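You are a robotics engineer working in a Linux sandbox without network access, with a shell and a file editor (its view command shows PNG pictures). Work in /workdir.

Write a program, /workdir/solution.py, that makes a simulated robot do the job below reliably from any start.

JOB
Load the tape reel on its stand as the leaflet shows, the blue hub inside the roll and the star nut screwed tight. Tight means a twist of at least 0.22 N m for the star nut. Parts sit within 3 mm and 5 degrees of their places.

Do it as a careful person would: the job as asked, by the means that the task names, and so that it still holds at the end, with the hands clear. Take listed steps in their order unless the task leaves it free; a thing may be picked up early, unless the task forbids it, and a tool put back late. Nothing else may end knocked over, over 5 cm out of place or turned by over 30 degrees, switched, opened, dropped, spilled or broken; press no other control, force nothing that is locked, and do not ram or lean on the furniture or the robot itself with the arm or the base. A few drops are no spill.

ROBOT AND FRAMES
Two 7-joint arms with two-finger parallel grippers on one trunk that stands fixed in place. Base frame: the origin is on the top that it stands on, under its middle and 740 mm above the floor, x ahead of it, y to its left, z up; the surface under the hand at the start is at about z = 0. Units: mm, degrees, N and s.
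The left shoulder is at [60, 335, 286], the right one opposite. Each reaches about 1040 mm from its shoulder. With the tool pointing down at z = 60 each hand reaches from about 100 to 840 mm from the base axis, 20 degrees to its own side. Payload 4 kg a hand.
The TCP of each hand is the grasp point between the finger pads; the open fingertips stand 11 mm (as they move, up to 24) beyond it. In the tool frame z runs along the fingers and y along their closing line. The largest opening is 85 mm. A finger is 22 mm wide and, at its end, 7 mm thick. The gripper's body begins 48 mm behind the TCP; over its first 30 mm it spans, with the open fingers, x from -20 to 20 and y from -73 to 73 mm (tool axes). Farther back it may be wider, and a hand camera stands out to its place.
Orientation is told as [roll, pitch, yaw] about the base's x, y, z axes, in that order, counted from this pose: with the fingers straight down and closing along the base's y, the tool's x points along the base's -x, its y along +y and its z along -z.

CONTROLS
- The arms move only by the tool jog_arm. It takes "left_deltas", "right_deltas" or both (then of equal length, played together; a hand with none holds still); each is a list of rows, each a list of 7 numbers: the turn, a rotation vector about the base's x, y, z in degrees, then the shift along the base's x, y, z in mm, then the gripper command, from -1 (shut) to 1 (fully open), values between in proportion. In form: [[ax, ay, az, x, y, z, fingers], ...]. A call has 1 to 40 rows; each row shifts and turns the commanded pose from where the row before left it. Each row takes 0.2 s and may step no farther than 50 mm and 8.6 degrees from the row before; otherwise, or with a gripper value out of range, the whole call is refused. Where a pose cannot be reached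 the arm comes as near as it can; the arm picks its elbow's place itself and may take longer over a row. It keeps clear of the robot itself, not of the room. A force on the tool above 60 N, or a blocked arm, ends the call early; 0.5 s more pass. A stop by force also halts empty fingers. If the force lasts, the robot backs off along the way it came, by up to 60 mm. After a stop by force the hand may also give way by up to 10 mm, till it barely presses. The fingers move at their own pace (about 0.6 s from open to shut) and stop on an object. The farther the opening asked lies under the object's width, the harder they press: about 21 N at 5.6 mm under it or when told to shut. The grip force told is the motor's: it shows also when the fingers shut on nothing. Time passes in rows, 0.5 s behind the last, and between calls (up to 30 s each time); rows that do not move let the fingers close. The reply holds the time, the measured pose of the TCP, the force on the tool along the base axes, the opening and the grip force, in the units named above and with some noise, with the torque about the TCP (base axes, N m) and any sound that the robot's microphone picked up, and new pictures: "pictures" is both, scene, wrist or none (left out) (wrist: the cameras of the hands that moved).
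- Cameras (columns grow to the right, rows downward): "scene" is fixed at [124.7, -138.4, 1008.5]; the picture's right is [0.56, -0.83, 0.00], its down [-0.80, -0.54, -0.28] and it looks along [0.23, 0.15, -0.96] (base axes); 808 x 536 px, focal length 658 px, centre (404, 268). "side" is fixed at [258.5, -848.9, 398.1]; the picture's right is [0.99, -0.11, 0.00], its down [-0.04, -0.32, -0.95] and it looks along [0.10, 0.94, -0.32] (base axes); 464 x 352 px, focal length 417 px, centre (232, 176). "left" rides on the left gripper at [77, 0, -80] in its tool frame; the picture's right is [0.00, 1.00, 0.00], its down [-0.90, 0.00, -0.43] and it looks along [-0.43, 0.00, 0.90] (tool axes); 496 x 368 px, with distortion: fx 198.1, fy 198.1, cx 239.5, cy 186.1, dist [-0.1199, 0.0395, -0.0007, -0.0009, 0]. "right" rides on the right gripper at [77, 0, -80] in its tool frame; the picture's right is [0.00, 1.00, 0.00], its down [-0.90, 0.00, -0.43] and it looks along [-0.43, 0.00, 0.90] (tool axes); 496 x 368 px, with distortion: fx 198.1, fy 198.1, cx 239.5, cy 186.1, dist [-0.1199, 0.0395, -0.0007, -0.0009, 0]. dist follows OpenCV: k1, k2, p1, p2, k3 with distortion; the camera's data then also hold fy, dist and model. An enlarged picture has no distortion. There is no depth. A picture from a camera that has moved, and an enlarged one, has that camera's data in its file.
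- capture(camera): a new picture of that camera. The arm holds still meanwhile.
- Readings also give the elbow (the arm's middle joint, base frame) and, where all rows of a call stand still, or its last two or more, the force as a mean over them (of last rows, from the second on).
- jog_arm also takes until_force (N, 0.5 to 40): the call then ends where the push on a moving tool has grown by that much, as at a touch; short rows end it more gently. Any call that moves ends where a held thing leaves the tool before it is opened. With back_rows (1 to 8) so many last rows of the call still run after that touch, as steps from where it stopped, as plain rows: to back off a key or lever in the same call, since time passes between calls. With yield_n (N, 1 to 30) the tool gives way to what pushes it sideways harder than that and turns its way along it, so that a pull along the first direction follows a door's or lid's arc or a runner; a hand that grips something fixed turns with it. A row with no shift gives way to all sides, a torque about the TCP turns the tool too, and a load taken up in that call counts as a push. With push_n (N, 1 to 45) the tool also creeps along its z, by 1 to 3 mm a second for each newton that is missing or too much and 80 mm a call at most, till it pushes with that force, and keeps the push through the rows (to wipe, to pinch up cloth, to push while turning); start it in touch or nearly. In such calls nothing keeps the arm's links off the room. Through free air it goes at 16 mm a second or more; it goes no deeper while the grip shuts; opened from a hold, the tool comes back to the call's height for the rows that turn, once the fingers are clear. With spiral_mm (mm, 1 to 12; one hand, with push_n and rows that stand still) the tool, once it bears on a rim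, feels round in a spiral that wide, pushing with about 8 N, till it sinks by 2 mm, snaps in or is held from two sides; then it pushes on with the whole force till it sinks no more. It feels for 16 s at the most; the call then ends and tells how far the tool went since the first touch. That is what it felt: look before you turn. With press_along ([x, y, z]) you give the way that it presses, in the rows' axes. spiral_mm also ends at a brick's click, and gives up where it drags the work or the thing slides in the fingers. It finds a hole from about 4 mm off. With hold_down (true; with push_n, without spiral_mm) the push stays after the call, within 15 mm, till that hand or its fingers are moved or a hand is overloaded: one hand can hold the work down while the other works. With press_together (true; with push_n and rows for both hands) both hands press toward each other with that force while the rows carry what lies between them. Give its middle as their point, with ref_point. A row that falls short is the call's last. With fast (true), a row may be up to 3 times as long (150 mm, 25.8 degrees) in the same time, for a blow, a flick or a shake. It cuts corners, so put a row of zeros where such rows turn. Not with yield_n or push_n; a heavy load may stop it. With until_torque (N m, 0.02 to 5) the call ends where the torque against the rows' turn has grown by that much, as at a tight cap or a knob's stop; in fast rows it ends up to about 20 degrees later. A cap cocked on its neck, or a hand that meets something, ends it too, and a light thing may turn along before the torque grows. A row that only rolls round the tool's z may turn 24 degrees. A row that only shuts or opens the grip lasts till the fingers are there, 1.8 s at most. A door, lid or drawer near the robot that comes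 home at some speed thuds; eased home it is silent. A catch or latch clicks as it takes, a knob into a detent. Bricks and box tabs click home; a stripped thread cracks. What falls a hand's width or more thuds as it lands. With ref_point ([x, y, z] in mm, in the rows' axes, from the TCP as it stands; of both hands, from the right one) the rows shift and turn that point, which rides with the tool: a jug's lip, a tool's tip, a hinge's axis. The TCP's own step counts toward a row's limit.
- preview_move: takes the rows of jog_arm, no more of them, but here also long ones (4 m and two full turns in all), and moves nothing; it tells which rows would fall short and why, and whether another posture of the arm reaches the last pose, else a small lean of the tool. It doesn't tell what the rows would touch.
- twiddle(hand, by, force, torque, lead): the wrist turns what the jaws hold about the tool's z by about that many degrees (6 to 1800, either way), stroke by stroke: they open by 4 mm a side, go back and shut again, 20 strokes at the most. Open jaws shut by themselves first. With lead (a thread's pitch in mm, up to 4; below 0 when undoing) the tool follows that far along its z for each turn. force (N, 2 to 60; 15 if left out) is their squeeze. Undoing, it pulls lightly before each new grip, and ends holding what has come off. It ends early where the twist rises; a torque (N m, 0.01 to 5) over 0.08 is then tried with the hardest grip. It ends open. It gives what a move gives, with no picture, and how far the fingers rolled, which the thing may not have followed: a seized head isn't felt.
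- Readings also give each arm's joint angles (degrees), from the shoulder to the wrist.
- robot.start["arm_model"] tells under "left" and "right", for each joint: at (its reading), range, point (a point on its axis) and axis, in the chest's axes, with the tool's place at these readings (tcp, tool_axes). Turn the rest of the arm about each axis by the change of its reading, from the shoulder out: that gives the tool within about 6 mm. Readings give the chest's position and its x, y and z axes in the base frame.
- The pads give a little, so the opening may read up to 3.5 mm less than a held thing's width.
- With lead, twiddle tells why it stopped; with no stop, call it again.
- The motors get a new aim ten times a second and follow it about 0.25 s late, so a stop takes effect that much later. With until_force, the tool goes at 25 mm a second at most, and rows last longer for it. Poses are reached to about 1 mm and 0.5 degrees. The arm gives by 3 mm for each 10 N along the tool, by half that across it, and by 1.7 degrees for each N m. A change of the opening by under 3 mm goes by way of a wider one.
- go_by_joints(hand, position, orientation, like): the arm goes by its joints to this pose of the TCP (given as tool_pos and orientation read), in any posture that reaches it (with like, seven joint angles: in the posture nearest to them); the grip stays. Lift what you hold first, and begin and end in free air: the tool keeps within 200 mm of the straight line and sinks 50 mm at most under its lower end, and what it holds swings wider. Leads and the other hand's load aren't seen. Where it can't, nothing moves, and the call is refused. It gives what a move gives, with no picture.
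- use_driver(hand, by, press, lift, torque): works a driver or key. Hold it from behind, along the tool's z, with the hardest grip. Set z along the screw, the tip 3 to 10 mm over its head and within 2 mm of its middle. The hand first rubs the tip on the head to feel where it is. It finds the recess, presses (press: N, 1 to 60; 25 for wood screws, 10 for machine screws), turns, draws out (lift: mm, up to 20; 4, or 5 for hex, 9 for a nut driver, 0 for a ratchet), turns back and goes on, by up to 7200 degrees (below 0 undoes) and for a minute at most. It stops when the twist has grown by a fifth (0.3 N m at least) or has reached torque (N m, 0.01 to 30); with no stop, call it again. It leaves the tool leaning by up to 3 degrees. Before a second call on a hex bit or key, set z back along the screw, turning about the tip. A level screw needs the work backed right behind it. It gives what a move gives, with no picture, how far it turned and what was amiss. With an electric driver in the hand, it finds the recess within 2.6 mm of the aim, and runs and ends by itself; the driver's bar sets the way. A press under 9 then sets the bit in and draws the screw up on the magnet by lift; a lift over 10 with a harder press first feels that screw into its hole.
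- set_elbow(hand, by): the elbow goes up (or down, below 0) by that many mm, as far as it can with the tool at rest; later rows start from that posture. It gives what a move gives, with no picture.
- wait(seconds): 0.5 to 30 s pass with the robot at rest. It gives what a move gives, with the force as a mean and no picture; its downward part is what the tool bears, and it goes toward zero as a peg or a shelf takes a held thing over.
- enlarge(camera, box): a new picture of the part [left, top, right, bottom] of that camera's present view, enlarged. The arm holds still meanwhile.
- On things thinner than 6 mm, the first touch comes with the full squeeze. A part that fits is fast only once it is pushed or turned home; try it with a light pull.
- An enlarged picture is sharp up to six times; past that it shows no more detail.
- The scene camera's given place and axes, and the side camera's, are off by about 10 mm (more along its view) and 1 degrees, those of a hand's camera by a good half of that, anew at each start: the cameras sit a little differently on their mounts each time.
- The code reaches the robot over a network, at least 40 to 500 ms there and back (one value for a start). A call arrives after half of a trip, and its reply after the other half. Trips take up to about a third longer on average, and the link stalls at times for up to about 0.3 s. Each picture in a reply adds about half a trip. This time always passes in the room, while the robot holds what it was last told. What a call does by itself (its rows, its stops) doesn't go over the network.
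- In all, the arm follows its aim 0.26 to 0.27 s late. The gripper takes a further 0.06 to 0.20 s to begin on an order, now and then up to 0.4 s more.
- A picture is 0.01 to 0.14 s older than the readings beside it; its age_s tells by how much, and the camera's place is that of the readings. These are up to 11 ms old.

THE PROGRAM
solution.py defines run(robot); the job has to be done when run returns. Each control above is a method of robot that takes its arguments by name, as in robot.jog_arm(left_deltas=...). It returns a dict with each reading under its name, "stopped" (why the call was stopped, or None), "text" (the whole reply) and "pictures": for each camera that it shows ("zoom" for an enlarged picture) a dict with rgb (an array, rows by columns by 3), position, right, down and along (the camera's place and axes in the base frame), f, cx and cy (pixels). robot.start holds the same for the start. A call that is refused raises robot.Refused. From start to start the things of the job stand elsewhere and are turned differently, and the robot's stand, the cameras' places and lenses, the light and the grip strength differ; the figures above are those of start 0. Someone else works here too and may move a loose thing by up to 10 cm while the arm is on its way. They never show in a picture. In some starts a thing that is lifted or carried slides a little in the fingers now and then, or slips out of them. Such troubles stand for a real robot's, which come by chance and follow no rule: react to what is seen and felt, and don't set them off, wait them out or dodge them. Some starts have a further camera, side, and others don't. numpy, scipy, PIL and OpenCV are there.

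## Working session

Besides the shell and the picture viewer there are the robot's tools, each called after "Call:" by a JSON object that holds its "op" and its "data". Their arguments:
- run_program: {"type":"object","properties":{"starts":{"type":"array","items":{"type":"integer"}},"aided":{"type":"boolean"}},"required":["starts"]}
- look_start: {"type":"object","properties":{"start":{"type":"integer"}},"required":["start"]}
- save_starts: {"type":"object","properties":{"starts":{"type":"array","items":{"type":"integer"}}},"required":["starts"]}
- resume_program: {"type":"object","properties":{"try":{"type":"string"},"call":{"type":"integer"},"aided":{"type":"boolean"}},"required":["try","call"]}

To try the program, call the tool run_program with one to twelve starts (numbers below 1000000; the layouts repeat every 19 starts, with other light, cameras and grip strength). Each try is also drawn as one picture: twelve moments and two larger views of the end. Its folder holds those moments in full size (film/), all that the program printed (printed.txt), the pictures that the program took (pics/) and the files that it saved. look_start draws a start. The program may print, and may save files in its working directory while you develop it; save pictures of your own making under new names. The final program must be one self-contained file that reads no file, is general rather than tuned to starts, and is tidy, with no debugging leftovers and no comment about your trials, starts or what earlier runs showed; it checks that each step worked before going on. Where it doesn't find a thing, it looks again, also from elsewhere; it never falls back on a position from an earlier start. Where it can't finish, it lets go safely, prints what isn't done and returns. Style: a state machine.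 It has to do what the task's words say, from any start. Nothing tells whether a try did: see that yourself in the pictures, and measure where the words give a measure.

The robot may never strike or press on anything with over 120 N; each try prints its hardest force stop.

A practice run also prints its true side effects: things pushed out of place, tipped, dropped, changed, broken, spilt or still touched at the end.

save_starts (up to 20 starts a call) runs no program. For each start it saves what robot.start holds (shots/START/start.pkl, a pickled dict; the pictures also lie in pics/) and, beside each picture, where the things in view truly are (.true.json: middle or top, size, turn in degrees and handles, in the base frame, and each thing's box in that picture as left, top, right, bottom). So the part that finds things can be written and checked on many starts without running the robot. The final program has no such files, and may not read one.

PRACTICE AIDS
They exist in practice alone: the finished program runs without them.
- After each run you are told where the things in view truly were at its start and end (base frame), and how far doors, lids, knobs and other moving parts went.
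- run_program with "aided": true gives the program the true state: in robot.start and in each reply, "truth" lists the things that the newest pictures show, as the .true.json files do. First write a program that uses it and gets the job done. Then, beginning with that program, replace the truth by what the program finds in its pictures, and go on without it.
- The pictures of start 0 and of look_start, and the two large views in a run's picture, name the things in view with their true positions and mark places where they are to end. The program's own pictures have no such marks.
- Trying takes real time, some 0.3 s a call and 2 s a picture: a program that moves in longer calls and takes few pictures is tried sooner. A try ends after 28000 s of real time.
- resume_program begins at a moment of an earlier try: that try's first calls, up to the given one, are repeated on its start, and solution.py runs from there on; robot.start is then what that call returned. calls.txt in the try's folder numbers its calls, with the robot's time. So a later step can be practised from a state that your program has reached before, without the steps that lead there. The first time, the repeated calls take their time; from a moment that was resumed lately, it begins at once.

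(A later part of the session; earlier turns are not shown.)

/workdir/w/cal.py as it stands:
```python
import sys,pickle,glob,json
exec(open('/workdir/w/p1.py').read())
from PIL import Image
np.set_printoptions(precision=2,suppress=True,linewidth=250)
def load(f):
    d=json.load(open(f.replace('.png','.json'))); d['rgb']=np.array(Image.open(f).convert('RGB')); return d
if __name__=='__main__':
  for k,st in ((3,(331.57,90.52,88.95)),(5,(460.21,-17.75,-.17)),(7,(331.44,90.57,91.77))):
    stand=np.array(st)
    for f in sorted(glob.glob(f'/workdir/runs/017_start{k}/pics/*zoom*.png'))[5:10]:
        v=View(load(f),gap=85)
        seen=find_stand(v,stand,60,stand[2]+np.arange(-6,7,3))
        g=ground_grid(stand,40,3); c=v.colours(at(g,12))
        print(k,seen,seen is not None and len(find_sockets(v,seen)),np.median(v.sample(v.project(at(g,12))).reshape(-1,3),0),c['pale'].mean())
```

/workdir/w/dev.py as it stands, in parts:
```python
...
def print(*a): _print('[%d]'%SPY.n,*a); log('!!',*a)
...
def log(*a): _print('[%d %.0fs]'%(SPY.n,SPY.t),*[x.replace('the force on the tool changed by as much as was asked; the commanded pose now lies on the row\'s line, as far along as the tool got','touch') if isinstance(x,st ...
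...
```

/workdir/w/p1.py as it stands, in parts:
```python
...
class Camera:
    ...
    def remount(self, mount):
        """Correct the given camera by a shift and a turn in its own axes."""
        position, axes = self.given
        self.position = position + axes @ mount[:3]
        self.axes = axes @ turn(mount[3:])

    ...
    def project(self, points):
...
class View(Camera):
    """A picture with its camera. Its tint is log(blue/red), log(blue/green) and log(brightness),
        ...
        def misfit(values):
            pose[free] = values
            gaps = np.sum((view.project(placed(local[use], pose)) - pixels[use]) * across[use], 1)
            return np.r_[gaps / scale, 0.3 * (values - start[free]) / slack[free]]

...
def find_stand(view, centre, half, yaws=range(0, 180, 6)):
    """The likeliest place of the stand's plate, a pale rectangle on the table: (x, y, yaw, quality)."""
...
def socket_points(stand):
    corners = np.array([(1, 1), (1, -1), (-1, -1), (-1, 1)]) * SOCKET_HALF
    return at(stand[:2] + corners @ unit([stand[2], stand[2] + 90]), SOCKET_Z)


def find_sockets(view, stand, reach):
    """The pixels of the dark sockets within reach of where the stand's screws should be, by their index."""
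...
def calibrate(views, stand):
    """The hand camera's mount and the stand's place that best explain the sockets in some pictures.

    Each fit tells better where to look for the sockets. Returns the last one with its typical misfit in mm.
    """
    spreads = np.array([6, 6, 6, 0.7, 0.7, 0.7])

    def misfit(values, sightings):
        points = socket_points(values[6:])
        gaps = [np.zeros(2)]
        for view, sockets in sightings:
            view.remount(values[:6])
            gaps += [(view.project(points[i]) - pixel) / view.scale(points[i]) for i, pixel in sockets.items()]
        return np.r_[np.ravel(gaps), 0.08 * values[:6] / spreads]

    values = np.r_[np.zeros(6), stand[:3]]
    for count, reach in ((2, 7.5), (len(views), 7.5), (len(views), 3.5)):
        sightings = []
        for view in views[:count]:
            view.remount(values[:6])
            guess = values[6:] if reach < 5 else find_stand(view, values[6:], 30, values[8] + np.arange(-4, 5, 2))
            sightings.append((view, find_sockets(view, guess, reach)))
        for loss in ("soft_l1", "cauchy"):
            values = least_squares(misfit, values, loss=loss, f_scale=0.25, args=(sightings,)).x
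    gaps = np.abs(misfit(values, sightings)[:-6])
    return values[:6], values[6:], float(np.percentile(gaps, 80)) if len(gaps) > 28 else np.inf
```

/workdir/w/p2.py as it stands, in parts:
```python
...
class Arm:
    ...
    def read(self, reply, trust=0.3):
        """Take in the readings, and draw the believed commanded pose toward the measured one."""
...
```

View /workdir/runs/022_start24/film.png

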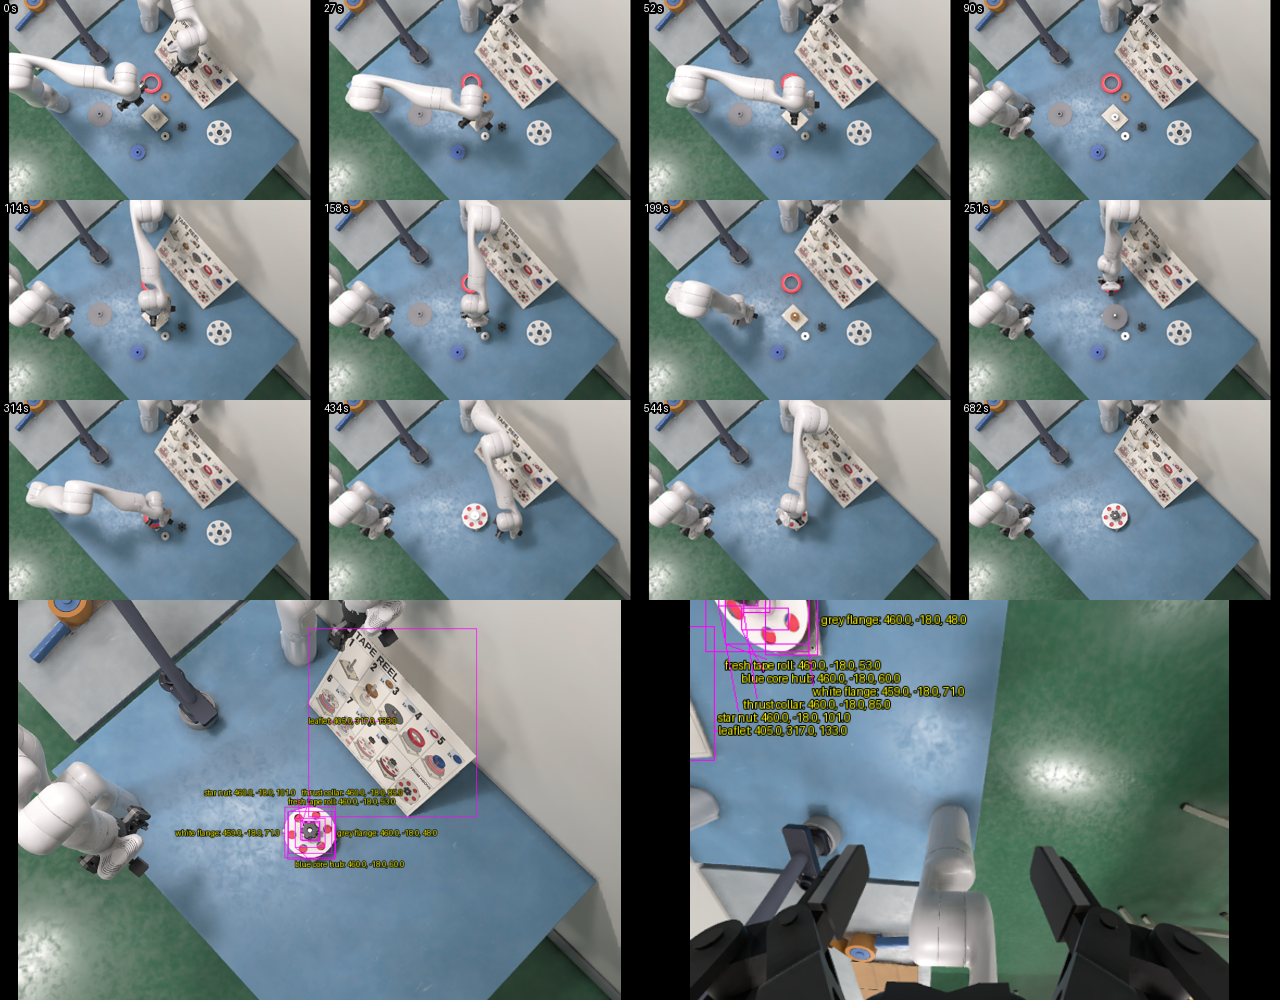

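```bash
cd /workdir; cat w/cal3.py; python - <<'E'
from PIL import Image, ImageChops
import numpy as np, cv2
fs=['07_251s','08_314s','09_434s','11_682s']
ims=[cv2.imread('runs/022_start24/film/%s.png'%f) for f in fs]
ref=cv2.imread('runs/022_start24/film/03_90s.png')
print(ref.shape)
out=[]
for im in ims:
    d=cv2.absdiff(im,ref)[20:320,380:680]
    out.append(np.clip(d.astype(int)*3,0,255).astype(np.uint8))
cv2.imwrite('w/t.png',np.hstack(out))
E
sed -n 92,104p runs/022_start24/log.txt | cut -c1-200
```

```text
exec(open('/workdir/w/cal.py').read().split("if __name__")[0])
import re,time
for d in sorted(glob.glob('/workdir/runs/'+sys.argv[1]+'*')):
    txt=open(d+'/log.txt').read() if glob.glob(d+'/log.txt') else open(d+'/printed.txt').read()
    ms=re.findall(r'calibrated (\w+) \[(.*?)\] \[(.*?)\] (\S+)',txt)
    fs=sorted(glob.glob(d+'/pics/*zoom*.png'))
    for k,m in enumerate(ms):
        st=np.array(m[2].split(),float); t=time.time()
        V=[View(load(f),gap=85) for f in fs[5*k:5*k+5]]
        seen=find_stand(V[0],st+(9,-7,0),60,st[2]+2+np.arange(-6,7,3))
        mount,fit,mis=calibrate(V,seen)
        print(d[-8:],m[0],mount,fit,round(mis,2),'| old',m[1],m[3],round(time.time()-t,1))
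(400, 640, 3)
[181 337s] == GRASP white flange
[181 337s] plan [3.6, 'left', 167.0, 6.0]
[185 345s] again [756.48 171.8    0.     0.     0.    -4.02] 0.96 [([756.0, 171.0, 8.0], 175.0, 0)]
[191 352s] again [756.46 171.3    0.     0.     0.    -3.93] 0.94 [([756.0, 171.0, 8.0], 175.0, 0)]
[191 352s] grip [   2.71    0.28  -28.8     0.     -6.   -170.89] 43.3
[191 352s] == CARRY white flange
[191 352s] via [260. 100.] [756.46 171.3    0.  ]
[195 364s] == THREAD white flange
[196 364s] hold sunk [0.   0.   0.17 0.   0.   0.  ] 0.83 [([461.0, -16.0, 118.0], 175.0, 0)] [461.7  -15.46 110.3 ]
[196 364s]    turned [ 0.11 -0.02  0.06  0.54 -0.06  0.1 ] 0.84
[198 368s] at entry [-0.3  -0.01  3.77]
[199 372s] == SEAT white flange
[201 375s] stop stopped in row 8 (left hand): touch [459.96 -16.88  91.83] [-0.2 -0.6  1.4] [ 0.07 -0.07  0.03] 43.3
```

View /workdir/w/t.png

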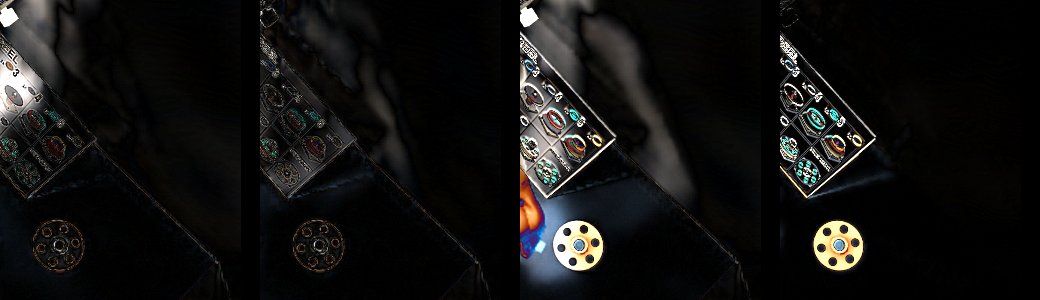

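```bash
cd /workdir; cat w/cal.py | head -30; python - <<'E'
import cv2,numpy as np
fs=['034','037','039','042','044']
ims=[cv2.imread('runs/022_start24/pics/%s_zoom.png'%f) for f in fs]
print([i.shape for i in ims])
ims=[cv2.resize(i,(400,297)) for i in ims]
cv2.imwrite('w/t.png',np.vstack([np.hstack(ims[:3]),np.hstack(ims[3:]+[ims[0]*0])]))
E
```

```text
import sys,pickle,glob,json
exec(open('/workdir/w/p1.py').read())
from PIL import Image
np.set_printoptions(precision=2,suppress=True,linewidth=250)
def load(f):
    d=json.load(open(f.replace('.png','.json'))); d['rgb']=np.array(Image.open(f).convert('RGB')); return d
if __name__=='__main__':
  for k,st in ((3,(331.57,90.52,88.95)),(5,(460.21,-17.75,-.17)),(7,(331.44,90.57,91.77))):
    stand=np.array(st)
    for f in sorted(glob.glob(f'/workdir/runs/017_start{k}/pics/*zoom*.png'))[5:10]:
        v=View(load(f),gap=85)
        seen=find_stand(v,stand,60,stand[2]+np.arange(-6,7,3))
        g=ground_grid(stand,40,3); c=v.colours(at(g,12))
        print(k,seen,seen is not None and len(find_sockets(v,seen)),np.median(v.sample(v.project(at(g,12))).reshape(-1,3),0),c['pale'].mean())
[(369, 496, 3), (369, 496, 3), (369, 496, 3), (369, 496, 3), (369, 496, 3)]
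```

View /workdir/w/t.png

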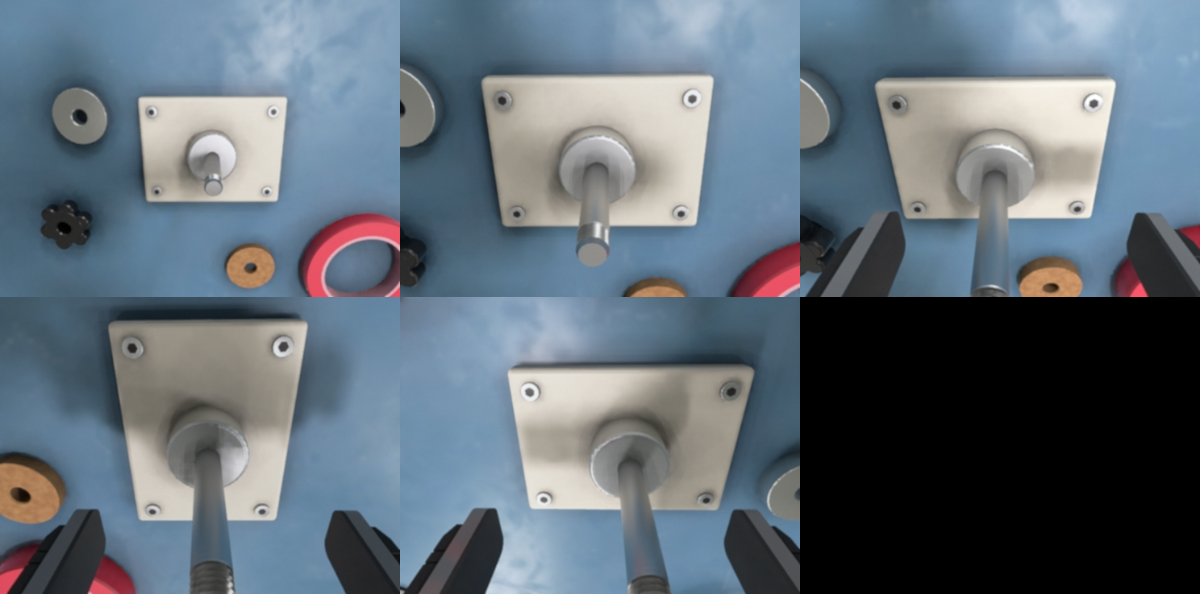

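```bash
cd /workdir; cat > w/cal4.py <<'E'
exec(open('/workdir/w/cal.py').read().split("if __name__")[0])
d='/workdir/runs/022_start24'
fs=[d+'/pics/%s_zoom.png'%f for f in ['034','037','039','042','044']]
V=[View(load(f),gap=85) for f in fs]
st=np.array([460.5,-17.46,-0.36])
seen=find_stand(V[0],st,60,st[2]+np.arange(-6,7,3)); print(seen)
for v in V:
    g=find_stand(v,seen,30,seen[2]+np.arange(-4,5,2))
    print(g,find_sockets(v,g,7.5))
v=V[0]
for v in V:
    v.remount(np.array([-6.17,-6.52,19.73,-0.52,-0.11,-1.38])); print(v.project(socket_points(np.array([460.71,-17.01,1.35]))).ravel()); v.remount(np.zeros(6))
E
python w/cal4.py; grep -h calibrated runs/02[0-2]*/log.txt | cut -d' ' -f3- | cut -c1-100 | sort | uniq | head -80
```

```text
[451.5  -20.46   2.64   0.92]
[451.5  -17.46  -1.36   0.92] {0: array([193.8 , 238.21]), 1: array([186.77, 139.26]), 2: array([338.84, 138.76]), 3: array([330.65, 238.39])}
[451.5  -14.46   2.64   0.8 ] {0: array([144.36, 265.78]), 1: array([126.02, 124.77]), 2: array([362.01, 122.75]), 3: array([348.09, 265.59])}
[445.5  -20.46  -1.36   0.63] {2: array([363.83, 128.64])}
[445.5  -23.46  -1.36   0.69] {2: array([324.71, 266.57]), 3: array([188.5 , 266.63])}
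[457.5  -20.46   2.64   0.65] {2: array([178.08, 251.54]), 3: array([160.3 , 118.13])}
[193.69 238.23 187.03 139.29 338.5  138.88 330.44 238.23]
[144.17 265.62 126.13 124.56 362.02 122.56 348.01 265.17]
[144.73 260.08 118.9  130.23 363.58 128.36 343.33 259.56]
[163.08  62.95 350.76  61.33 324.29 266.55 188.17 266.52]
[410.88 116.93 379.79 252.57 177.63 251.5  160.25 117.42]
calibrated left [ -3.89  -0.25 -13.17   0.5    0.63  -2.26] [331.82  90.72  92.34] 0.1 [-0.49  0.47 
calibrated left [ -4.4   -2.1  -14.34   0.13   0.33   0.1 ] [331.52  90.72  90.44] 0.11 [-0.65  0.72
calibrated left [ -5.5    0.99 -11.47  -0.71   0.14  -0.69] [459.76 -19.12   0.91] 0.13 [-0.06 -0.86
calibrated left [ 0.  0. -0. -0.  0. -0.] [ 408.34   -2.01 -240.66] inf [0.73 0.74 0.36] [0.21 0.06 
calibrated left [ 0.11 -1.05 -3.28  0.91 -0.21  0.1 ] [539.65  16.86  -0.1 ] 0.16 [-0.35 -1.03  0.46
calibrated left [ 0.4  -5.39  2.97 -0.08  0.12  0.82] [282.28 139.27  88.99] 0.11 [ 0.33 -0.67  0.26
calibrated left [ 0.78  2.49 -0.33 -0.85 -0.18 -0.45] [458.99 -18.28   0.09] 0.14 [-0.92 -0.12  0.5 
calibrated left [ 1.72  5.02  4.08 -0.34  0.41 -0.78] [332.5   89.46  90.61] 0.11 [ 0.48 -0.29  0.16
calibrated left [ 2.1  -5.11  4.82 -0.17 -0.06 -1.  ] [282.66 139.42  91.16] 0.09 [ 0.7  -0.48  0.35
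calibrated left [ 2.25  4.4   4.48 -0.12 -0.32 -0.36] [331.94  90.83  90.65] 0.11 [0.22 0.73 0.37] [
calibrated left [ 2.6   1.85 -1.01  0.13  0.71 -0.35] [460.16 -18.96   0.99] 0.08 [ 0.35 -1.    0.58
calibrated left [ 2.95 -5.5   8.46 -0.43  0.31 -0.18] [332.3   90.52  90.39] 0.09 [0.1  0.61 0.4 ] [
calibrated left [ 3.02  1.29  1.15 -0.1   0.75 -1.92] [ 331.92 -109.14   92.11] 0.07 [0.21 0.65 0.2 
calibrated left [ 3.46 -6.78 -5.37 -0.06 -0.09 -0.23] [331.24 189.68  90.95] 0.11 [-0.92 -0.21  0.65
calibrated left [ 3.55 -5.14  1.98  0.3  -0.17 -0.16] [331.31  89.71  89.61] 0.09 [-0.6  -0.32  0.34
calibrated left [ 3.7   4.03 -0.38 -0.23 -0.11  0.15] [460.67 -18.78  -0.44] 0.16 [ 0.56 -0.86  0.4 
calibrated left [ 6.04  1.81  3.29  0.02  0.17 -0.02] [332.01  90.72  90.14] 0.1 [0.18 0.65 0.26] [0
calibrated left [ 8.16 -1.28  4.14  0.08 -0.71  0.63] [331.81  90.78  89.14] 0.08 [-0.23  0.69  0.3 
calibrated left [ 9.91  1.79 -1.21 -0.8  -0.45  0.  ] [331.29 189.48  89.75] 0.11 [-0.7  -0.39  0.43
calibrated left [-0.03  0.67 -1.5   0.28 -0.34  0.24] [331.6  190.45  89.76] 0.13 [-0.44  0.48  0.48
calibrated left [-0.72 -1.82 -3.32 -0.16 -0.22  0.37] [332.82  89.6   89.41] 0.15 [ 0.86 -0.4   0.37
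calibrated left [-0.74 -8.13  2.73  0.16  0.21  0.1 ] [539.47  17.18  -0.44] 0.08 [-0.43 -0.85  0.3 
calibrated left [-1.11 -6.16 -2.61  0.39 -1.4   2.63] [331.55  90.57  87.45] 0.07 [0.12 0.84 0.6 ] [
calibrated left [-1.43 -0.18  7.16  0.01  0.28  0.22] [460.74 -17.77  -0.42] 0.11 [0.92 0.43 0.67] [
calibrated left [-1.74 -1.87 -5.05  0.41  0.17 -0.79] [331.24  89.85  90.14] 0.09 [-0.94 -0.11  0.52
calibrated left [-2.   -5.37  5.23  0.83 -0.49  0.45] [539.16  17.94  -0.52] 0.13 [-0.57 -0.23  0.53
calibrated left [-2.18 -5.96 -2.65  0.44 -1.07  2.14] [331.68  90.7   88.01] 0.09 [0.27 0.95 0.55] [
calibrated left [-2.43  1.7   9.96 -0.12 -0.28  0.15] [460.68 -18.27   0.08] 0.11 [ 0.77 -0.19  0.49
calibrated left [-2.88 -3.44 -1.17  0.14  0.53 -0.72] [460.18 -17.19   0.44] 0.1 [0.03 0.74 0.36] [0
calibrated left [-2.88 -5.26  5.21  0.88 -0.26 -0.08] [539.36  17.95   0.05] 0.17 [-0.54 -0.31  0.42
calibrated left [-3.48  1.24  1.13 -0.35  0.53 -0.3 ] [ 332.01 -109.23   90.4 ] 0.1 [-0.3   0.65  0.
calibrated left [-3.98  6.59 -6.81  0.03 -0.46 -0.91] [460.52 -17.53   0.83] 0.12 [0.62 0.45 0.42] [
calibrated left [-4.35  3.35 -9.92  0.01  0.09 -0.01] [332.47 189.08  89.83] 0.08 [ 0.51 -0.96  0.46
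calibrated left [-5.82  1.31 -6.51  0.11  0.46 -1.89] [459.06 -17.27   2.14] 0.13 [-0.89  0.48  0.38
calibrated left [-6.17 -6.52 19.73 -0.52 -0.11 -1.38] [460.71 -17.01   1.35] 0.12 [0.86 0.82 0.53] [
calibrated left [-6.84 -0.03 11.52  0.36  0.06 -0.13] [460.26 -17.09   0.38] 0.12 [0.14 1.   0.44] [
calibrated left [-9.42 -5.    3.39 -0.05  0.07  0.41] [332.25  90.48  89.59] 0.1 [0.35 0.52 0.3 ] [0
calibrated right [  0.07 -10.83   0.91  -0.12   0.5   -0.71] [332.43  90.55  90.74] 0.09 [0.34 0.55 
calibrated right [  0.13   4.41 -15.    -0.35  -0.83   0.03] [460.69 -18.27  -0.34] 0.97 [ 0.48 -0.0
calibrated right [  0.16   4.4  -15.09  -0.35  -0.9    0.26] [460.68 -18.27  -0.64] 1.92 [ 0.54 -0.0
calibrated right [  0.18   4.24 -15.23  -0.39  -0.85   0.09] [460.66 -18.12  -0.41] 1.58 [ 0.44  0.1
calibrated right [  0.2    4.05 -14.91  -0.37  -0.87   0.12] [460.67 -18.26  -0.49] 1.06 [ 0.65  0.1
calibrated right [  0.28   4.42 -14.9   -0.28  -0.87   0.07] [460.71 -18.47  -0.43] 0.79 [ 0.56 -0.0
calibrated right [  0.48   4.92 -14.88  -0.39  -0.83   0.05] [460.04 -17.39  -0.38] 1.55 [ 0.41  0.1
calibrated right [  0.61   4.02 -15.09  -0.46  -1.05   0.67] [460.65 -18.17  -1.08] 1.53 [ 0.51  0.0
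calibrated right [  0.74   3.91 -15.    -0.44  -1.05   0.48] [460.79 -18.22  -0.9 ] 0.43 [ 0.57  0.0
calibrated right [ -1.49   4.41 -15.45  -0.31  -0.37  -0.53] [460.52 -18.27   0.3 ] 0.21 [ 0.47 -0.0
calibrated right [ -3.69   4.81 -15.21  -0.22   0.38  -2.07] [460.3  -18.12   2.02] 1.56 [ 0.56  0.1
calibrated right [ 0.26 -1.49 -2.03 -0.12 -0.35 -0.29] [331.94  90.36  90.08] 0.14 [-0.08  0.39  0.0
calibrated right [ 0.55  2.77  2.46  0.24 -0.5   0.88] [539.69  16.96  -0.58] 0.1 [-0.22 -1.02  0.23
calibrated right [ 0.65 -1.83  5.98  0.33  0.25 -1.26] [332.11  90.85  91.13] 0.14 [0.12 0.74 0.34] 
calibrated right [ 0.95 -0.3  -0.03  0.28  0.07  0.25] [331.33  89.74  89.57] 0.08 [-0.64 -0.36  0.1
calibrated right [ 1.15  1.25  7.09  0.17 -0.38 -0.17] [460.5  -17.46  -0.36] 0.1 [0.53 0.55 0.35] [
calibrated right [ 1.48  0.59 -5.92 -0.21 -0.33  0.23] [460.57 -18.72   0.25] 0.08 [ 0.63 -0.71  0.2
calibrated right [ 3.19 -1.18 -4.04 -0.29 -0.72  0.3 ] [332.42  89.56  89.9 ] 0.09 [ 0.58 -0.05  0.1
calibrated right [ 3.44  2.5   0.24 -0.32 -0.28  0.6 ] [331.45  89.93  89.45] 0.11 [-0.57 -0.18  0.2
calibrated right [ 3.46  1.36  2.42 -0.12  0.27 -0.42] [331.47 189.64  90.47] 0.09 [-0.8  -0.23  0.2
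calibrated right [ 3.74 -6.59  7.28  0.23  0.25  0.01] [331.96  90.5   90.08] 0.12 [-0.07  0.5   0.2
calibrated right [ 4.14  3.86  2.58  0.14 -0.18  0.63] [539.79  17.36  -0.55] 0.08 [-0.18 -0.52  0.1
calibrated right [ 4.23  1.77 15.37 -0.24  0.05  0.17] [460.58 -17.71  -0.04] 0.13 [0.78 0.56 0.45] 
calibrated right [ 4.77 -5.63 -3.15  0.1  -0.9   0.74] [332.09  90.35  88.32] 0.12 [0.14 0.68 0.49] 
calibrated right [ 4.95 -3.06  3.23 -0.35 -0.23  0.71] [459.23 -17.75  -1.21] 0.17 [-0.66  0.4   0.2
calibrated right [ 4.97  0.27 -0.93 -0.06  0.24  0.1 ] [331.7  190.36  90.02] 0.08 [-0.34  0.46  0.2
calibrated right [ 5.   -0.83 -5.45 -0.13 -0.17  0.38] [282.42 139.41  89.85] 0.08 [ 0.57 -0.37  0.0
calibrated right [ 5.15  4.08  5.98 -0.77  0.66 -0.63] [ 331.99 -109.37   90.93] 0.09 [ 0.13  0.36 -
calibrated right [ 5.34  1.32 -2.94  0.09 -0.72  0.72] [282.21 139.42  88.66] 0.09 [ 0.24 -0.51  0.2
calibrated right [ 6.4   2.23  6.86  0.02  0.08 -0.73] [331.84  90.39  90.77] 0.14 [-0.36  0.48  0.2
calibrated right [ 8.87  4.02 -6.56  0.27 -0.14 -0.19] [459.2  -18.18  -0.44] 0.1 [-0.8  -0.11  0.4 
calibrated right [-0.06  2.28  7.01  0.16 -0.32  0.04] [331.45 189.58  90.25] 0.09 [-0.59 -0.34  0.1
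calibrated right [-0.93 -3.07  7.89  0.14  0.62 -0.31] [ 331.94 -109.45   90.31] 0.09 [-0.1   0.47  
calibrated right [-1.09  3.08  4.94  0.1  -0.33 -0.22] [459.72 -18.98  -0.33] 0.2 [-0.21 -0.75  0.23
calibrated right [-1.68  0.46 -1.51  0.25 -0.41  0.3 ] [332.42 189.39  89.91] 0.1 [ 0.47 -0.53  0.24
calibrated right [-1.68  4.13  4.89  0.22  0.46 -0.94] [460.3  -17.29   0.27] 0.1 [0.15 0.71 0.09] [
calibrated right [-2.94 -1.13 -6.16  0.02 -0.55 -0.43] [331.57  90.61  90.29] 0.1 [-0.42  0.5   0.15
calibrated right [-3.3  -7.64  5.    0.19  0.4  -0.75] [332.77  89.89  90.82] 0.13 [ 0.67 -0.25  0.1
calibrated right [-3.93 -3.17  9.25  0.21 -0.52 -0.68] [460.17 -17.55   0.63] 0.15 [0.48 0.55 0.42] 
calibrated right [-5.17  2.04  5.62  0.34 -0.01 -0.78] [331.84  90.78  90.85] 0.14 [0.06 0.86 0.37] 
calibrated right [-6.01  2.19  5.58  0.37  0.23 -1.28] [331.85  90.76  91.42] 0.14 [0.08 0.94 0.31] 
calibrated right [-7.64  0.68 -5.4  -0.25  0.2   0.17] [539.33  17.94  -0.13] 0.12 [-0.67 -0.29  0.3
calibrated right [-7.73  0.85 -5.5  -0.22  0.24  0.17] [539.25  17.98  -0.15] 0.22 [-0.68 -0.17  0.2
```

```bash
cd /workdir; cat >> w/cal4.py <<'E'
print('----')
_ls=least_squares
def least_squares(f,x,**k):
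    r=_ls(f,x,**k); print(k['loss'],r.x,r.nfev,r.cost,[len(s) for _,s in k['args'][0]]); return r
for s0 in (st,st+(0.004,0.004,0.004),st-(0.3,0.2,0.2)):
    for v in V: v.remount(np.zeros(6))
    seen=find_stand(V[0],s0,60,s0[2]+np.arange(-6,7,3)); print(seen)
    print(calibrate(V,seen))
E
python w/cal4.py | sed -n '/----/,$p'
```

```text
----
[451.5  -20.46   2.64   0.92]
soft_l1 [ -36.35 -175.17  323.68    8.41   -0.     -0.05  409.06    1.9  -240.99] 38 13.127015586824621 [4, 4]
cauchy [ -36.35 -175.17  323.68    8.41   -0.     -0.05  409.06    1.9  -240.99] 16 2.9625848626159415 [4, 4]
soft_l1 [   0.     -0.      0.     -0.      0.      0.    409.06    1.9  -240.99] 40 1.451339048941236e-13 [0, 0, 0, 0, 0]
cauchy [   0.     -0.      0.     -0.      0.      0.    409.06    1.9  -240.99] 1 1.4514355687214552e-13 [0, 0, 0, 0, 0]
soft_l1 [   0.      0.     -0.     -0.      0.     -0.    408.68   -2.02 -240.99] 30 7.382983113757291e-14 [0, 0, 0, 1, 0]
cauchy [   0.      0.     -0.     -0.      0.     -0.    408.68   -2.02 -240.99] 1 7.386524839072426e-14 [0, 0, 0, 1, 0]
(array([ 0.,  0., -0., -0.,  0., -0.]), array([ 408.68,   -2.02, -240.99]), inf)
[451.5  -20.46   2.64   0.92]
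soft_l1 [ -36.25 -174.86  323.9     8.32   -0.     -0.04  409.12    1.51 -240.88] 29 13.123880446874413 [4, 4]
cauchy [ -36.25 -174.86  323.9     8.32   -0.     -0.04  409.12    1.51 -240.88] 16 2.961738132310723 [4, 4]
soft_l1 [  -0.     -0.      0.      0.     -0.     -0.    409.12    1.51 -240.88] 40 2.338546023494814e-13 [0, 0, 0, 0, 0]
cauchy [  -0.     -0.      0.      0.     -0.     -0.    409.12    1.51 -240.88] 1 2.338601175798135e-13 [0, 0, 0, 0, 0]
soft_l1 [   0.      0.     -0.     -0.      0.     -0.    408.51   -2.11 -240.8 ] 41 5.551115123125783e-17 [0, 0, 0, 1, 0]
cauchy [   0.      0.     -0.     -0.      0.     -0.    408.51   -2.11 -240.8 ] 1 7.96748790004846e-17 [0, 0, 0, 1, 0]
(array([ 0.,  0., -0., -0.,  0., -0.]), array([ 408.51,   -2.11, -240.8 ]), inf)
[451.2  -17.66   2.44   0.9 ]
soft_l1 [  4.09 -89.87 328.95   0.    -0.05  -0.03 504.24 -46.38 -55.75] 408 11.456351265374746 [4, 4]
cauchy [  4.09 -89.87 328.95   0.    -0.05  -0.03 504.24 -46.38 -55.75] 18 2.5958621952174967 [4, 4]
soft_l1 [  0.    -0.    -0.     0.    -0.    -0.   504.24 -46.38 -55.75] 28 2.155220446553585e-14 [0, 0, 0, 0, 0]
cauchy [  0.    -0.    -0.     0.    -0.    -0.   504.24 -46.38 -55.75] 1 2.1559271278361035e-14 [0, 0, 0, 0, 0]
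soft_l1 [  0.    -0.    -0.     0.    -0.    -0.   504.24 -46.38 -55.75] 1 2.155220446553585e-14 [0, 0, 0, 0, 0]
cauchy [  0.    -0.    -0.     0.    -0.    -0.   504.24 -46.38 -55.75] 1 2.1559271278361035e-14 [0, 0, 0, 0, 0]
(array([ 0., -0., -0.,  0., -0., -0.]), array([504.24, -46.38, -55.75]), inf)
```

```bash
cd /workdir; cp w/p1.py w/p1_c.py; cp w/p2.py w/p2_c.py; cp w/p3.py w/p3_c.py
python - <<'E'
s=open('w/p1.py').read()
old=s[s.index("    values = np.r_[np.zeros(6), stand[:3]]\n    for count"):s.index("    gaps = np.abs(misfit(values, sightings)[:-6])")]
new='''    values = np.r_[np.zeros(6), stand[:3]]
    limits = np.r_[7 * spreads, 60, 60, 15]
    bounds = (values - limits, values + limits)
    for count, reach in ((2, 7.5), (len(views), 7.5), (len(views), 3.5)):
        sightings = []
        for view in views[:count]:
            view.remount(values[:6])
            guess = values[6:] if reach < 5 else find_stand(view, values[6:], 30, values[8] + np.arange(-4, 5, 2))
            sightings.append((view, find_sockets(view, guess, reach)))
        for loss in ("linear", "soft_l1", "cauchy"):
            values = least_squares(misfit, values, bounds=bounds, loss=loss, f_scale=0.25, args=(sightings,)).x
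'''
s=s.replace(old,new); open('w/p1.py','w').write(s)
E
cat > w/cal5.py <<'E'
exec(open('/workdir/w/cal.py').read().split("if __name__")[0])
import re,time
from multiprocessing import Pool
def job(a):
    d,k,m=a
    fs=sorted(glob.glob(d+'/pics/*zoom*.png'))
    st=np.array(m[2].split(),float)
    if m[3]=='inf': st=np.array([460.5,-17.5,0])
    V=[View(load(f),gap=85) for f in fs[5*k:5*k+5]]
    seen=find_stand(V[0],st+(9,-7,0),60,st[2]+2+np.arange(-6,7,3))
    mount,fit,mis=calibrate(V,seen)
    return (d[-11:],m[0],mount,fit,round(mis,2),'| old',round(float(np.abs(mount-np.array(m[1].split(),float)).max()),2),m[3])
jobs=[]
for d in sorted(glob.glob('/workdir/runs/02[0-2]*')):
    ms=re.findall(r'calibrated (\w+) \[(.*?)\] \[(.*?)\] (\S+)',open(d+'/log.txt').read())
    jobs+=[(d,k,m) for k,m in enumerate(ms)]
with Pool(4) as p:
    R=p.map(job,jobs)
print(len(R),'worst misfit',max(r[4] for r in R))
for r in R:
    if r[4]>0.2 or r[6]>0.5: print(*r)
E
nproc; OMP_NUM_THREADS=1 OPENBLAS_NUM_THREADS=1 python w/cal5.py
```

```text
2
82 worst misfit 0.21
020_start10 right [-7.58  0.78 -5.44 -0.23  0.2   0.2 ] [539.3   17.98  -0.17] 0.21 | old 0.15 0.22
020_start16 right [ -0.62   4.47 -15.15  -0.28  -0.6   -0.33] [460.6  -18.37   0.05] 0.1 | old 0.9 0.79
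020_start16 right [ -0.03   4.28 -15.2   -0.37  -0.8   -0.05] [460.48 -18.19  -0.27] 0.17 | old 0.64 1.55
020_start16 right [  0.07   4.11 -15.01  -0.38  -0.84   0.14] [460.7  -18.23  -0.48] 0.12 | old 0.67 0.43
020_start16 right [ -0.52   4.53 -15.06  -0.33  -0.64  -0.26] [460.63 -18.22  -0.03] 0.14 | old 0.65 0.97
020_start16 right [ -0.42   4.61 -15.13  -0.29  -0.7   -0.07] [460.56 -18.31  -0.24] 0.15 | old 0.58 1.92
020_start16 right [ -0.55   4.16 -15.17  -0.36  -0.64  -0.19] [460.57 -18.23  -0.11] 0.1 | old 0.75 1.06
022_start24 left [-4.92 -6.63 19.55 -0.49 -0.55 -0.5 ] [460.74 -17.23   0.39] 0.12 | old 19.55 inf
```

```bash
cd /workdir; grep -h -E "LOST|!!|now " runs/022_start*/log.txt | cut -c1-200 | grep -v "reel is loaded"; echo; sed -n 16,40p runs/022_start27/log.txt | cut -c1-220
```

```text
[295 644s] twist [ 0.01 -0.02 -0.05] stopped in row 3 (left hand): the torque grew by the amount asked; the commanded pose is now the measured one 43.4 176.3
[282 659s] twist [ 0.01  0.01 -0.04] stopped in row 4 (right hand): the torque grew by the amount asked; the commanded pose is now the measured one 43.3 275.7
[35 79s] !! survey: the left camera doesn't make out the stand's screws
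[299 669s] twist [ 0.02  0.01 -0.04] stopped in row 4 (left hand): the torque grew by the amount asked; the commanded pose is now the measured one 44.0 172.0
[139 279s] stop stopped in row 7 (right hand): the held thing left the tool; the commanded pose is now the measured one [579.77 -50.58  55.55] [ 0.  -0.2 -0.2] [ 0.   -0.03 -0.03] 0.0
[139 279s] !! carry: the right arm was stopped: stopped in row 7 (right hand): the held thing left the tool; the commanded pose is now the measured one
[139 279s] LOST at [579.82 -50.41   9.7 ] 0.0
[144 286s] now [([633.0, -72.0, 17.0], -114.0, 0)]
[297 684s] twist [-0.01 -0.02 -0.04] stopped in row 3 (left hand): the torque grew by the amount asked; the commanded pose is now the measured one 43.4 178.3
[51 119s] stop stopped in row 7 (left hand): the held thing left the tool; the commanded pose is now the measured one [430.65 158.22 124.6 ] [ 0.2 -0.5 -0.3] [ 0.02 -0.04 -0.02] 0.0
[51 119s] !! carry: the left arm was stopped: stopped in row 7 (left hand): the held thing left the tool; the commanded pose is now the measured one
[51 119s] LOST at [430.22 158.72 100.89] 0.0
[56 124s] now [([431.0, 158.0, 5.0], -1.0, 0)]
[102 204s] stop stopped in row 9 (left hand): the held thing left the tool; the commanded pose is now the measured one [332.25  89.42 141.3 ] [-0.1 -0.4 -0.1] [0.   0.   0.02] 0.0
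[102 204s] !! carry: the left arm was stopped: stopped in row 9 (left hand): the held thing left the tool; the commanded pose is now the measured one
[102 204s] LOST at [332.79  89.51 111.7 ] 0.0
[107 209s] now [([332.0, 90.0, 48.0], 22.0, 0)]
[213 365s] stop stopped in row 6 (right hand): the held thing left the tool; the commanded pose is now the measured one [229.44  20.65  48.7 ] [1.5 0.4 0.8] [0.02 0.03 0.  ] 0.0
[213 365s] !! carry: the right arm was stopped: stopped in row 6 (right hand): the held thing left the tool; the commanded pose is now the measured one
[213 365s] LOST at [229.38  20.3   24.2 ] 0.0
[218 371s] now [([227.0, 21.0, 6.0], -147.0, 0)]
[317 672s] twist [-0.03 -0.04 -0.07] stopped in row 3 (right hand): the torque grew by the amount asked; the commanded pose is now the measured one 42.9 276.7
[49 121s] stop stopped in row 7 (left hand): the held thing left the tool; the commanded pose is now the measured one [332.88  90.75 133.96] [ 0.4 -0.5  0.7] [-0.02  0.02 -0.02] 0.0
[49 121s] !! carry: the left arm was stopped: stopped in row 7 (left hand): the held thing left the tool; the commanded pose is now the measured one
[49 121s] LOST at [332.56  90.77 109.8 ] 0.0
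[54 127s] now [([412.0, 90.0, 5.0], 159.0, 0)]
[58 130s] !! verify: the cork ring isn't on the spindle
[99 199s] stop stopped in row 8 (left hand): the held thing left the tool; the commanded pose is now the measured one [458.38 276.45  40.16] [-0.4 -1.7  2.5] [ 0.01 -0.04  0.  ] 0.2
[99 199s] !! carry: the left arm was stopped: stopped in row 8 (left hand): the held thing left the tool; the commanded pose is now the measured one
[99 199s] LOST at [458.16 276.24  10.9 ] 0.2
[104 206s] now [([458.0, 286.0, 8.0], 109.0, 0)]
[256 448s] stop stopped in row 6 (right hand): the held thing left the tool; the commanded pose is now the measured one [154.13   1.1   95.6 ] [-0.5  0.8 -0.9] [ 0.01 -0.01  0.04] 0.2
[256 448s] !! carry: the right arm was stopped: stopped in row 6 (right hand): the held thing left the tool; the commanded pose is now the measured one
[256 448s] LOST at [153.95   0.68  70.6 ] 0.2
[261 453s] now [([151.0, -1.0, 6.0], 158.0, 0)]
[355 758s] twist [-0.01  0.01 -0.05] stopped in row 4 (left hand): the torque grew by the amount asked; the commanded pose is now the measured one 43.2 176.3
[107 205s] !! carry: the left arm fell short of [80. 50. 54.]
[335 693s] twist [ 0.04 -0.05 -0.03] stopped in row 3 (right hand): the torque grew by the amount asked; the commanded pose is now the measured one 43.7 285.4
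[282 653s] twist [ 0.02  0.02 -0.04] stopped in row 4 (left hand): the torque grew by the amount asked; the commanded pose is now the measured one 43.2 184.8
[89 174s] !! grasp: the grey flange is no longer where it was
[94 180s] now [([284.0, 465.0, 8.0], -102.0, 0)]
[112 207s] !! carry: the left arm fell short of [111.  60.  51.]
[333 695s] twist [ 0.02  0.   -0.06] stopped in row 4 (left hand): the torque grew by the amount asked; the commanded pose is now the measured one 43.7 177.8
[308 674s] twist [-0.01  0.03 -0.02] stopped in row 3 (left hand): the torque grew by the amount asked; the commanded pose is now the measured one 43.4 177.1
[330 702s] twist [-0.01  0.    0.  ] stopped in row 4 (left hand): the torque grew by the amount asked; the commanded pose is now the measured one 43.5 178.39999999999998
[295 700s] twist [ 0.01 -0.01 -0.01] stopped in row 3 (left hand): the torque grew by the amount asked; the commanded pose is now the measured one 43.3 194.0

[47 117s] grip [   0.4     0.14  -24.16    0.      0.   -167.78] 47.2
[47 117s] == CARRY cork ring
[47 117s] via [440.21  93.13] [440.21  93.13   0.  ]
[49 121s]    sound thud
[49 121s] stop stopped in row 7 (left hand): the held thing left the tool; the commanded pose is now the measured one [332.88  90.75 133.96] [ 0.4 -0.5  0.7] [-0.02  0.02 -0.02] 0.0
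[49 121s] !! carry: the left arm was stopped: stopped in row 7 (left hand): the held thing left the tool; the commanded pose is now the measured one
[49 121s] == RECOVER cork ring
[49 121s] LOST at [332.56  90.77 109.8 ] 0.0
[54 127s] now [([412.0, 90.0, 5.0], 159.0, 0)]
[54 127s] == VERIFY cork ring
[56 128s] verify [ 2.59 -0.83  0.    0.    0.    0.  ] 0.44 [([412.0, 90.0, 5.0], 159.0, 0)]
[58 130s] on spindle [ 1.31  0.05 25.37  0.    0.    0.  ] 0.31 [([412.0, 90.0, 5.0], 159.0, 0)]
[58 130s] !! verify: the cork ring isn't on the spindle
[58 130s] == FIND cork ring
[58 130s] plan [207.7, 'left', 93.4, 0.0]
[60 134s] plan [66.4, 'left', 175.5, 0.0]
[63 140s] found [412.15  90.4    0.     0.     0.     0.  ] 0.98 [([412.0, 90.0, 5.0], 159.0, 0)]
[63 140s] == GRASP cork ring
[63 140s] plan [69.6, 'left', 175.4, 0.0]
[67 148s] again [412.25  90.77   0.     0.     0.     0.  ] 0.97 [([412.0, 90.0, 5.0], 159.0, 0)]
[72 154s] again [411.86  90.88   0.     0.     0.     0.  ] 0.99 [([412.0, 90.0, 5.0], 159.0, 0)]
[72 154s] grip [   0.42   -0.1   -24.26    0.      0.   -175.44] 46.5
[72 154s] == CARRY cork ring
[72 154s] via [411.86  90.88] [411.86  90.88   0.  ]
[74 159s] == THREAD cork ring
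```

```bash
cd /workdir; for f in runs/01[6-9]_*/log.txt runs/020_*/log.txt runs/022_*/log.txt; do [ -f $f ] && grep -H -B6 "LOST" $f | grep -E "grip|LOST|!!" | cut -c1-230; done | head -80; cat w/x_drop.py
```

```text
runs/020_start15/log.txt-[172 310s] grip [   7.9    -0.22  -29.28    0.    -18.   -151.34] 43.9
runs/020_start15/log.txt-[174 315s] !! set_down: the right arm was stopped: stopped in row 7 (right hand): the held thing left the tool; the commanded pose is now the measured one
runs/020_start15/log.txt:[174 315s] LOST at [ 689.66 -109.75    9.9 ] 0.1
runs/020_start15/log.txt-[193 340s] grip [   2.42    0.06  -27.99    0.     -4.   -151.36] 43.7
runs/020_start15/log.txt-[195 346s] !! carry: the white flange is no longer between the fingers
runs/020_start15/log.txt:[195 346s] LOST at [605.71 -59.73  12.7 ] 0.1
runs/020_start15/log.txt-[213 372s] grip [   0.13    0.01  -27.69    0.     -0.   -159.99] 42.9
runs/020_start15/log.txt-[214 377s] !! carry: the right arm was stopped: stopped in row 7 (right hand): the held thing left the tool; the commanded pose is now the measured one
runs/020_start15/log.txt:[214 377s] LOST at [615.73 -54.13 110.1 ] 0.0
runs/020_start15/log.txt-[231 396s] grip [   1.14   -0.08  -27.29    0.     -0.   -163.63] 42.4
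runs/020_start15/log.txt-[232 399s] !! carry: the right arm was stopped: stopped in row 7 (right hand): the held thing left the tool; the commanded pose is now the measured one
runs/020_start15/log.txt:[232 399s] LOST at [619.34 -62.91 103.9 ] 0.1
runs/020_start15/log.txt-[280 467s] grip [   0.83    0.11  -24.34    0.     -0.   -139.75] 44.1
runs/020_start15/log.txt-[283 470s] !! carry: the left arm was stopped: stopped in row 3 (left hand): the held thing left the tool; the commanded pose is now the measured one
runs/020_start15/log.txt:[283 470s] LOST at [425.43  82.29  29.09] 0.1
runs/020_start16/log.txt-[355 631s] grip [   2.03   -0.07  -28.13    0.     -6.   -147.79] 43.7
runs/020_start16/log.txt-[357 634s] !! carry: the left arm was stopped: stopped in row 8 (left hand): the held thing left the tool; the commanded pose is now the measured one
runs/020_start16/log.txt:[357 634s] LOST at [657.81 110.78  12.7 ] 0.0
runs/020_start16/log.txt-[407 697s] grip [  -0.05    0.45  -25.19    0.     -0.   -125.96] 43.2
runs/020_start16/log.txt-[408 699s] !! carry: the left arm was stopped: stopped in row 7 (left hand): the held thing left the tool; the commanded pose is now the measured one
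runs/020_start16/log.txt:[408 699s] LOST at [ 508.03 -101.5   110.  ] 0.0
runs/020_start17/log.txt-[173 285s] grip [  11.43    0.43  -27.96    0.    -28.   -160.35] 43.2
runs/020_start17/log.txt-[175 289s] !! set_down: the right arm was stopped: stopped in row 9 (right hand): the held thing left the tool; the commanded pose is now the measured one
runs/020_start17/log.txt:[175 289s] LOST at [ 716.36 -148.71    8.2 ] 0.2
runs/020_start17/log.txt-[215 350s] grip [   0.15    0.25  -27.33    0.     -0.   -150.12] 44.0
runs/020_start17/log.txt-[217 355s] !! carry: the right arm was stopped: stopped in row 8 (right hand): the held thing left the tool; the commanded pose is now the measured one
runs/020_start17/log.txt:[217 355s] LOST at [588.24 -99.52  23.4 ] 0.0
runs/020_start20/log.txt-[216 469s] grip [   1.02    0.24  -23.98    0.     -0.   -238.65] 44.2
runs/020_start20/log.txt-[219 475s] !! carry: the right arm was stopped: stopped in row 7 (right hand): the held thing left the tool; the commanded pose is now the measured one
runs/020_start20/log.txt:[219 475s] LOST at [377.87  89.13 111.3 ] 0.1
runs/020_start21/log.txt-[155 336s] grip [  -0.12    0.15  -46.9     0.     -0.   -160.36] 29.3
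runs/020_start21/log.txt-[157 342s] !! carry: the left arm was stopped: stopped in row 8 (left hand): the held thing left the tool; the commanded pose is now the measured one
runs/020_start21/log.txt:[157 342s] LOST at [566.4   40.35  10.1 ] 0.0
runs/020_start3/log.txt-[73 146s] grip [  -6.72   -0.44  -30.93    0.     16.   -172.79] 29.1
runs/020_start3/log.txt-[75 150s] !! set_down: the left arm was stopped: stopped in row 8 (left hand): the held thing left the tool; the commanded pose is now the measured one
runs/020_start3/log.txt:[75 150s] LOST at [348.92 380.72   9.2 ] 0.0
runs/020_start5/log.txt-[149 313s] grip [  -0.95   -0.33  -46.92    0.     -0.   -194.86] 29.1
runs/020_start5/log.txt-[151 316s] !! carry: the blue hub is no longer between the fingers
runs/020_start5/log.txt:[151 316s] LOST at [ 502.59 -132.42   11.41] 0.0
runs/020_start9/log.txt-[98 184s] grip [  -1.96    0.1   -29.39    0.      4.   -212.16] 30.2
runs/020_start9/log.txt-[100 187s] !! carry: the left arm was stopped: stopped in row 9 (left hand): the held thing left the tool; the commanded pose is now the measured one
runs/020_start9/log.txt:[100 187s] LOST at [277.26 299.7   28.7 ] 0.0
runs/022_start25/log.txt-[137 276s] grip [  -0.11   -0.23  -45.85    0.      0.   -200.44] 29.7
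runs/022_start25/log.txt-[139 279s] !! carry: the right arm was stopped: stopped in row 7 (right hand): the held thing left the tool; the commanded pose is now the measured one
runs/022_start25/log.txt:[139 279s] LOST at [579.82 -50.41   9.7 ] 0.0
runs/022_start26/log.txt-[48 114s] grip [   0.72   -0.39  -23.7     0.      0.   -163.73] 46.3
runs/022_start26/log.txt-[51 119s] !! carry: the left arm was stopped: stopped in row 7 (left hand): the held thing left the tool; the commanded pose is now the measured one
runs/022_start26/log.txt:[51 119s] LOST at [430.22 158.72 100.89] 0.0
runs/022_start26/log.txt-[98 195s] grip [  -0.49   -0.06  -29.6     0.      0.   -187.52] 29.1
runs/022_start26/log.txt-[102 204s] !! carry: the left arm was stopped: stopped in row 9 (left hand): the held thing left the tool; the commanded pose is now the measured one
runs/022_start26/log.txt:[102 204s] LOST at [332.79  89.51 111.7 ] 0.0
runs/022_start26/log.txt-[211 361s] grip [   0.38    0.05  -24.5     0.      0.   -245.63] 44.0
runs/022_start26/log.txt-[213 365s] !! carry: the right arm was stopped: stopped in row 6 (right hand): the held thing left the tool; the commanded pose is now the measured one
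runs/022_start26/log.txt:[213 365s] LOST at [229.38  20.3   24.2 ] 0.0
runs/022_start27/log.txt-[49 121s] !! carry: the left arm was stopped: stopped in row 7 (left hand): the held thing left the tool; the commanded pose is now the measured one
runs/022_start27/log.txt:[49 121s] LOST at [332.56  90.77 109.8 ] 0.0
runs/022_start27/log.txt-[97 195s] grip [   0.26   -0.1   -29.26    0.      0.   -193.35] 30.0
runs/022_start27/log.txt-[99 199s] !! carry: the left arm was stopped: stopped in row 8 (left hand): the held thing left the tool; the commanded pose is now the measured one
runs/022_start27/log.txt:[99 199s] LOST at [458.16 276.24  10.9 ] 0.2
runs/022_start27/log.txt-[255 445s] grip [   0.33    0.03  -25.      0.      0.   -254.4 ] 42.8
runs/022_start27/log.txt-[256 448s] !! carry: the right arm was stopped: stopped in row 6 (right hand): the held thing left the tool; the commanded pose is now the measured one
runs/022_start27/log.txt:[256 448s] LOST at [153.95   0.68  70.6 ] 0.2

# experiment: open the fingers once for each part, over the stand or over another part
RNG=np.random.default_rng(int(abs(sum(__import__('builtins').map(float,[0])))+__import__('time').time()*1e3%1e6))
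DROPPED=set(); PARTS=ORDER
_carry=Job.carry
def carry(s):
    part,arm,t=s.part,s.arm,s.table
    if part in DROPPED or part not in PARTS: return _carry(s)
    DROPPED.add(part); s.lift_off()
    here=s.held_place()
    others=[(o,x) for o,x in t.places.items() if o is not part and arm.reaches(x,arm.yaw,-s.hold[4]) and apart(x,here)<330 and s.clear_of_other_hand(arm,x)]
    if others and RNG.random()<.35:
        o,x=others[RNG.integers(len(others))]
        xy=x+unit(azimuth(here[:2]-x)+RNG.uniform(-40,40))*(o.radius+part.radius)*RNG.uniform(.3,.95)
        s.carry_low(xy); log('DROP on',o.name,xy-x,s.held_place())
    else:
        d=RNG.uniform(.55,1.0)*(75+part.radius)
        xy=arm.spindle+d*unit(azimuth(here[:2]-arm.spindle)+RNG.uniform(-30,30))
        s.bring(here,CARRY_OVER); s.bring(xy,CARRY_OVER); log('DROP at',round(d),xy)
    arm.grip(s.approach_opening()); s.robot.wait(seconds=1)
    arm.look(); log('LANDED',truth(part))
    raise Trouble('dropped on purpose')
Job.carry=carry
_find=Job.find
def find(s):
    try: return _find(s)
    except Trouble:
        s.setbacks=99; raise
Job.find=find
```

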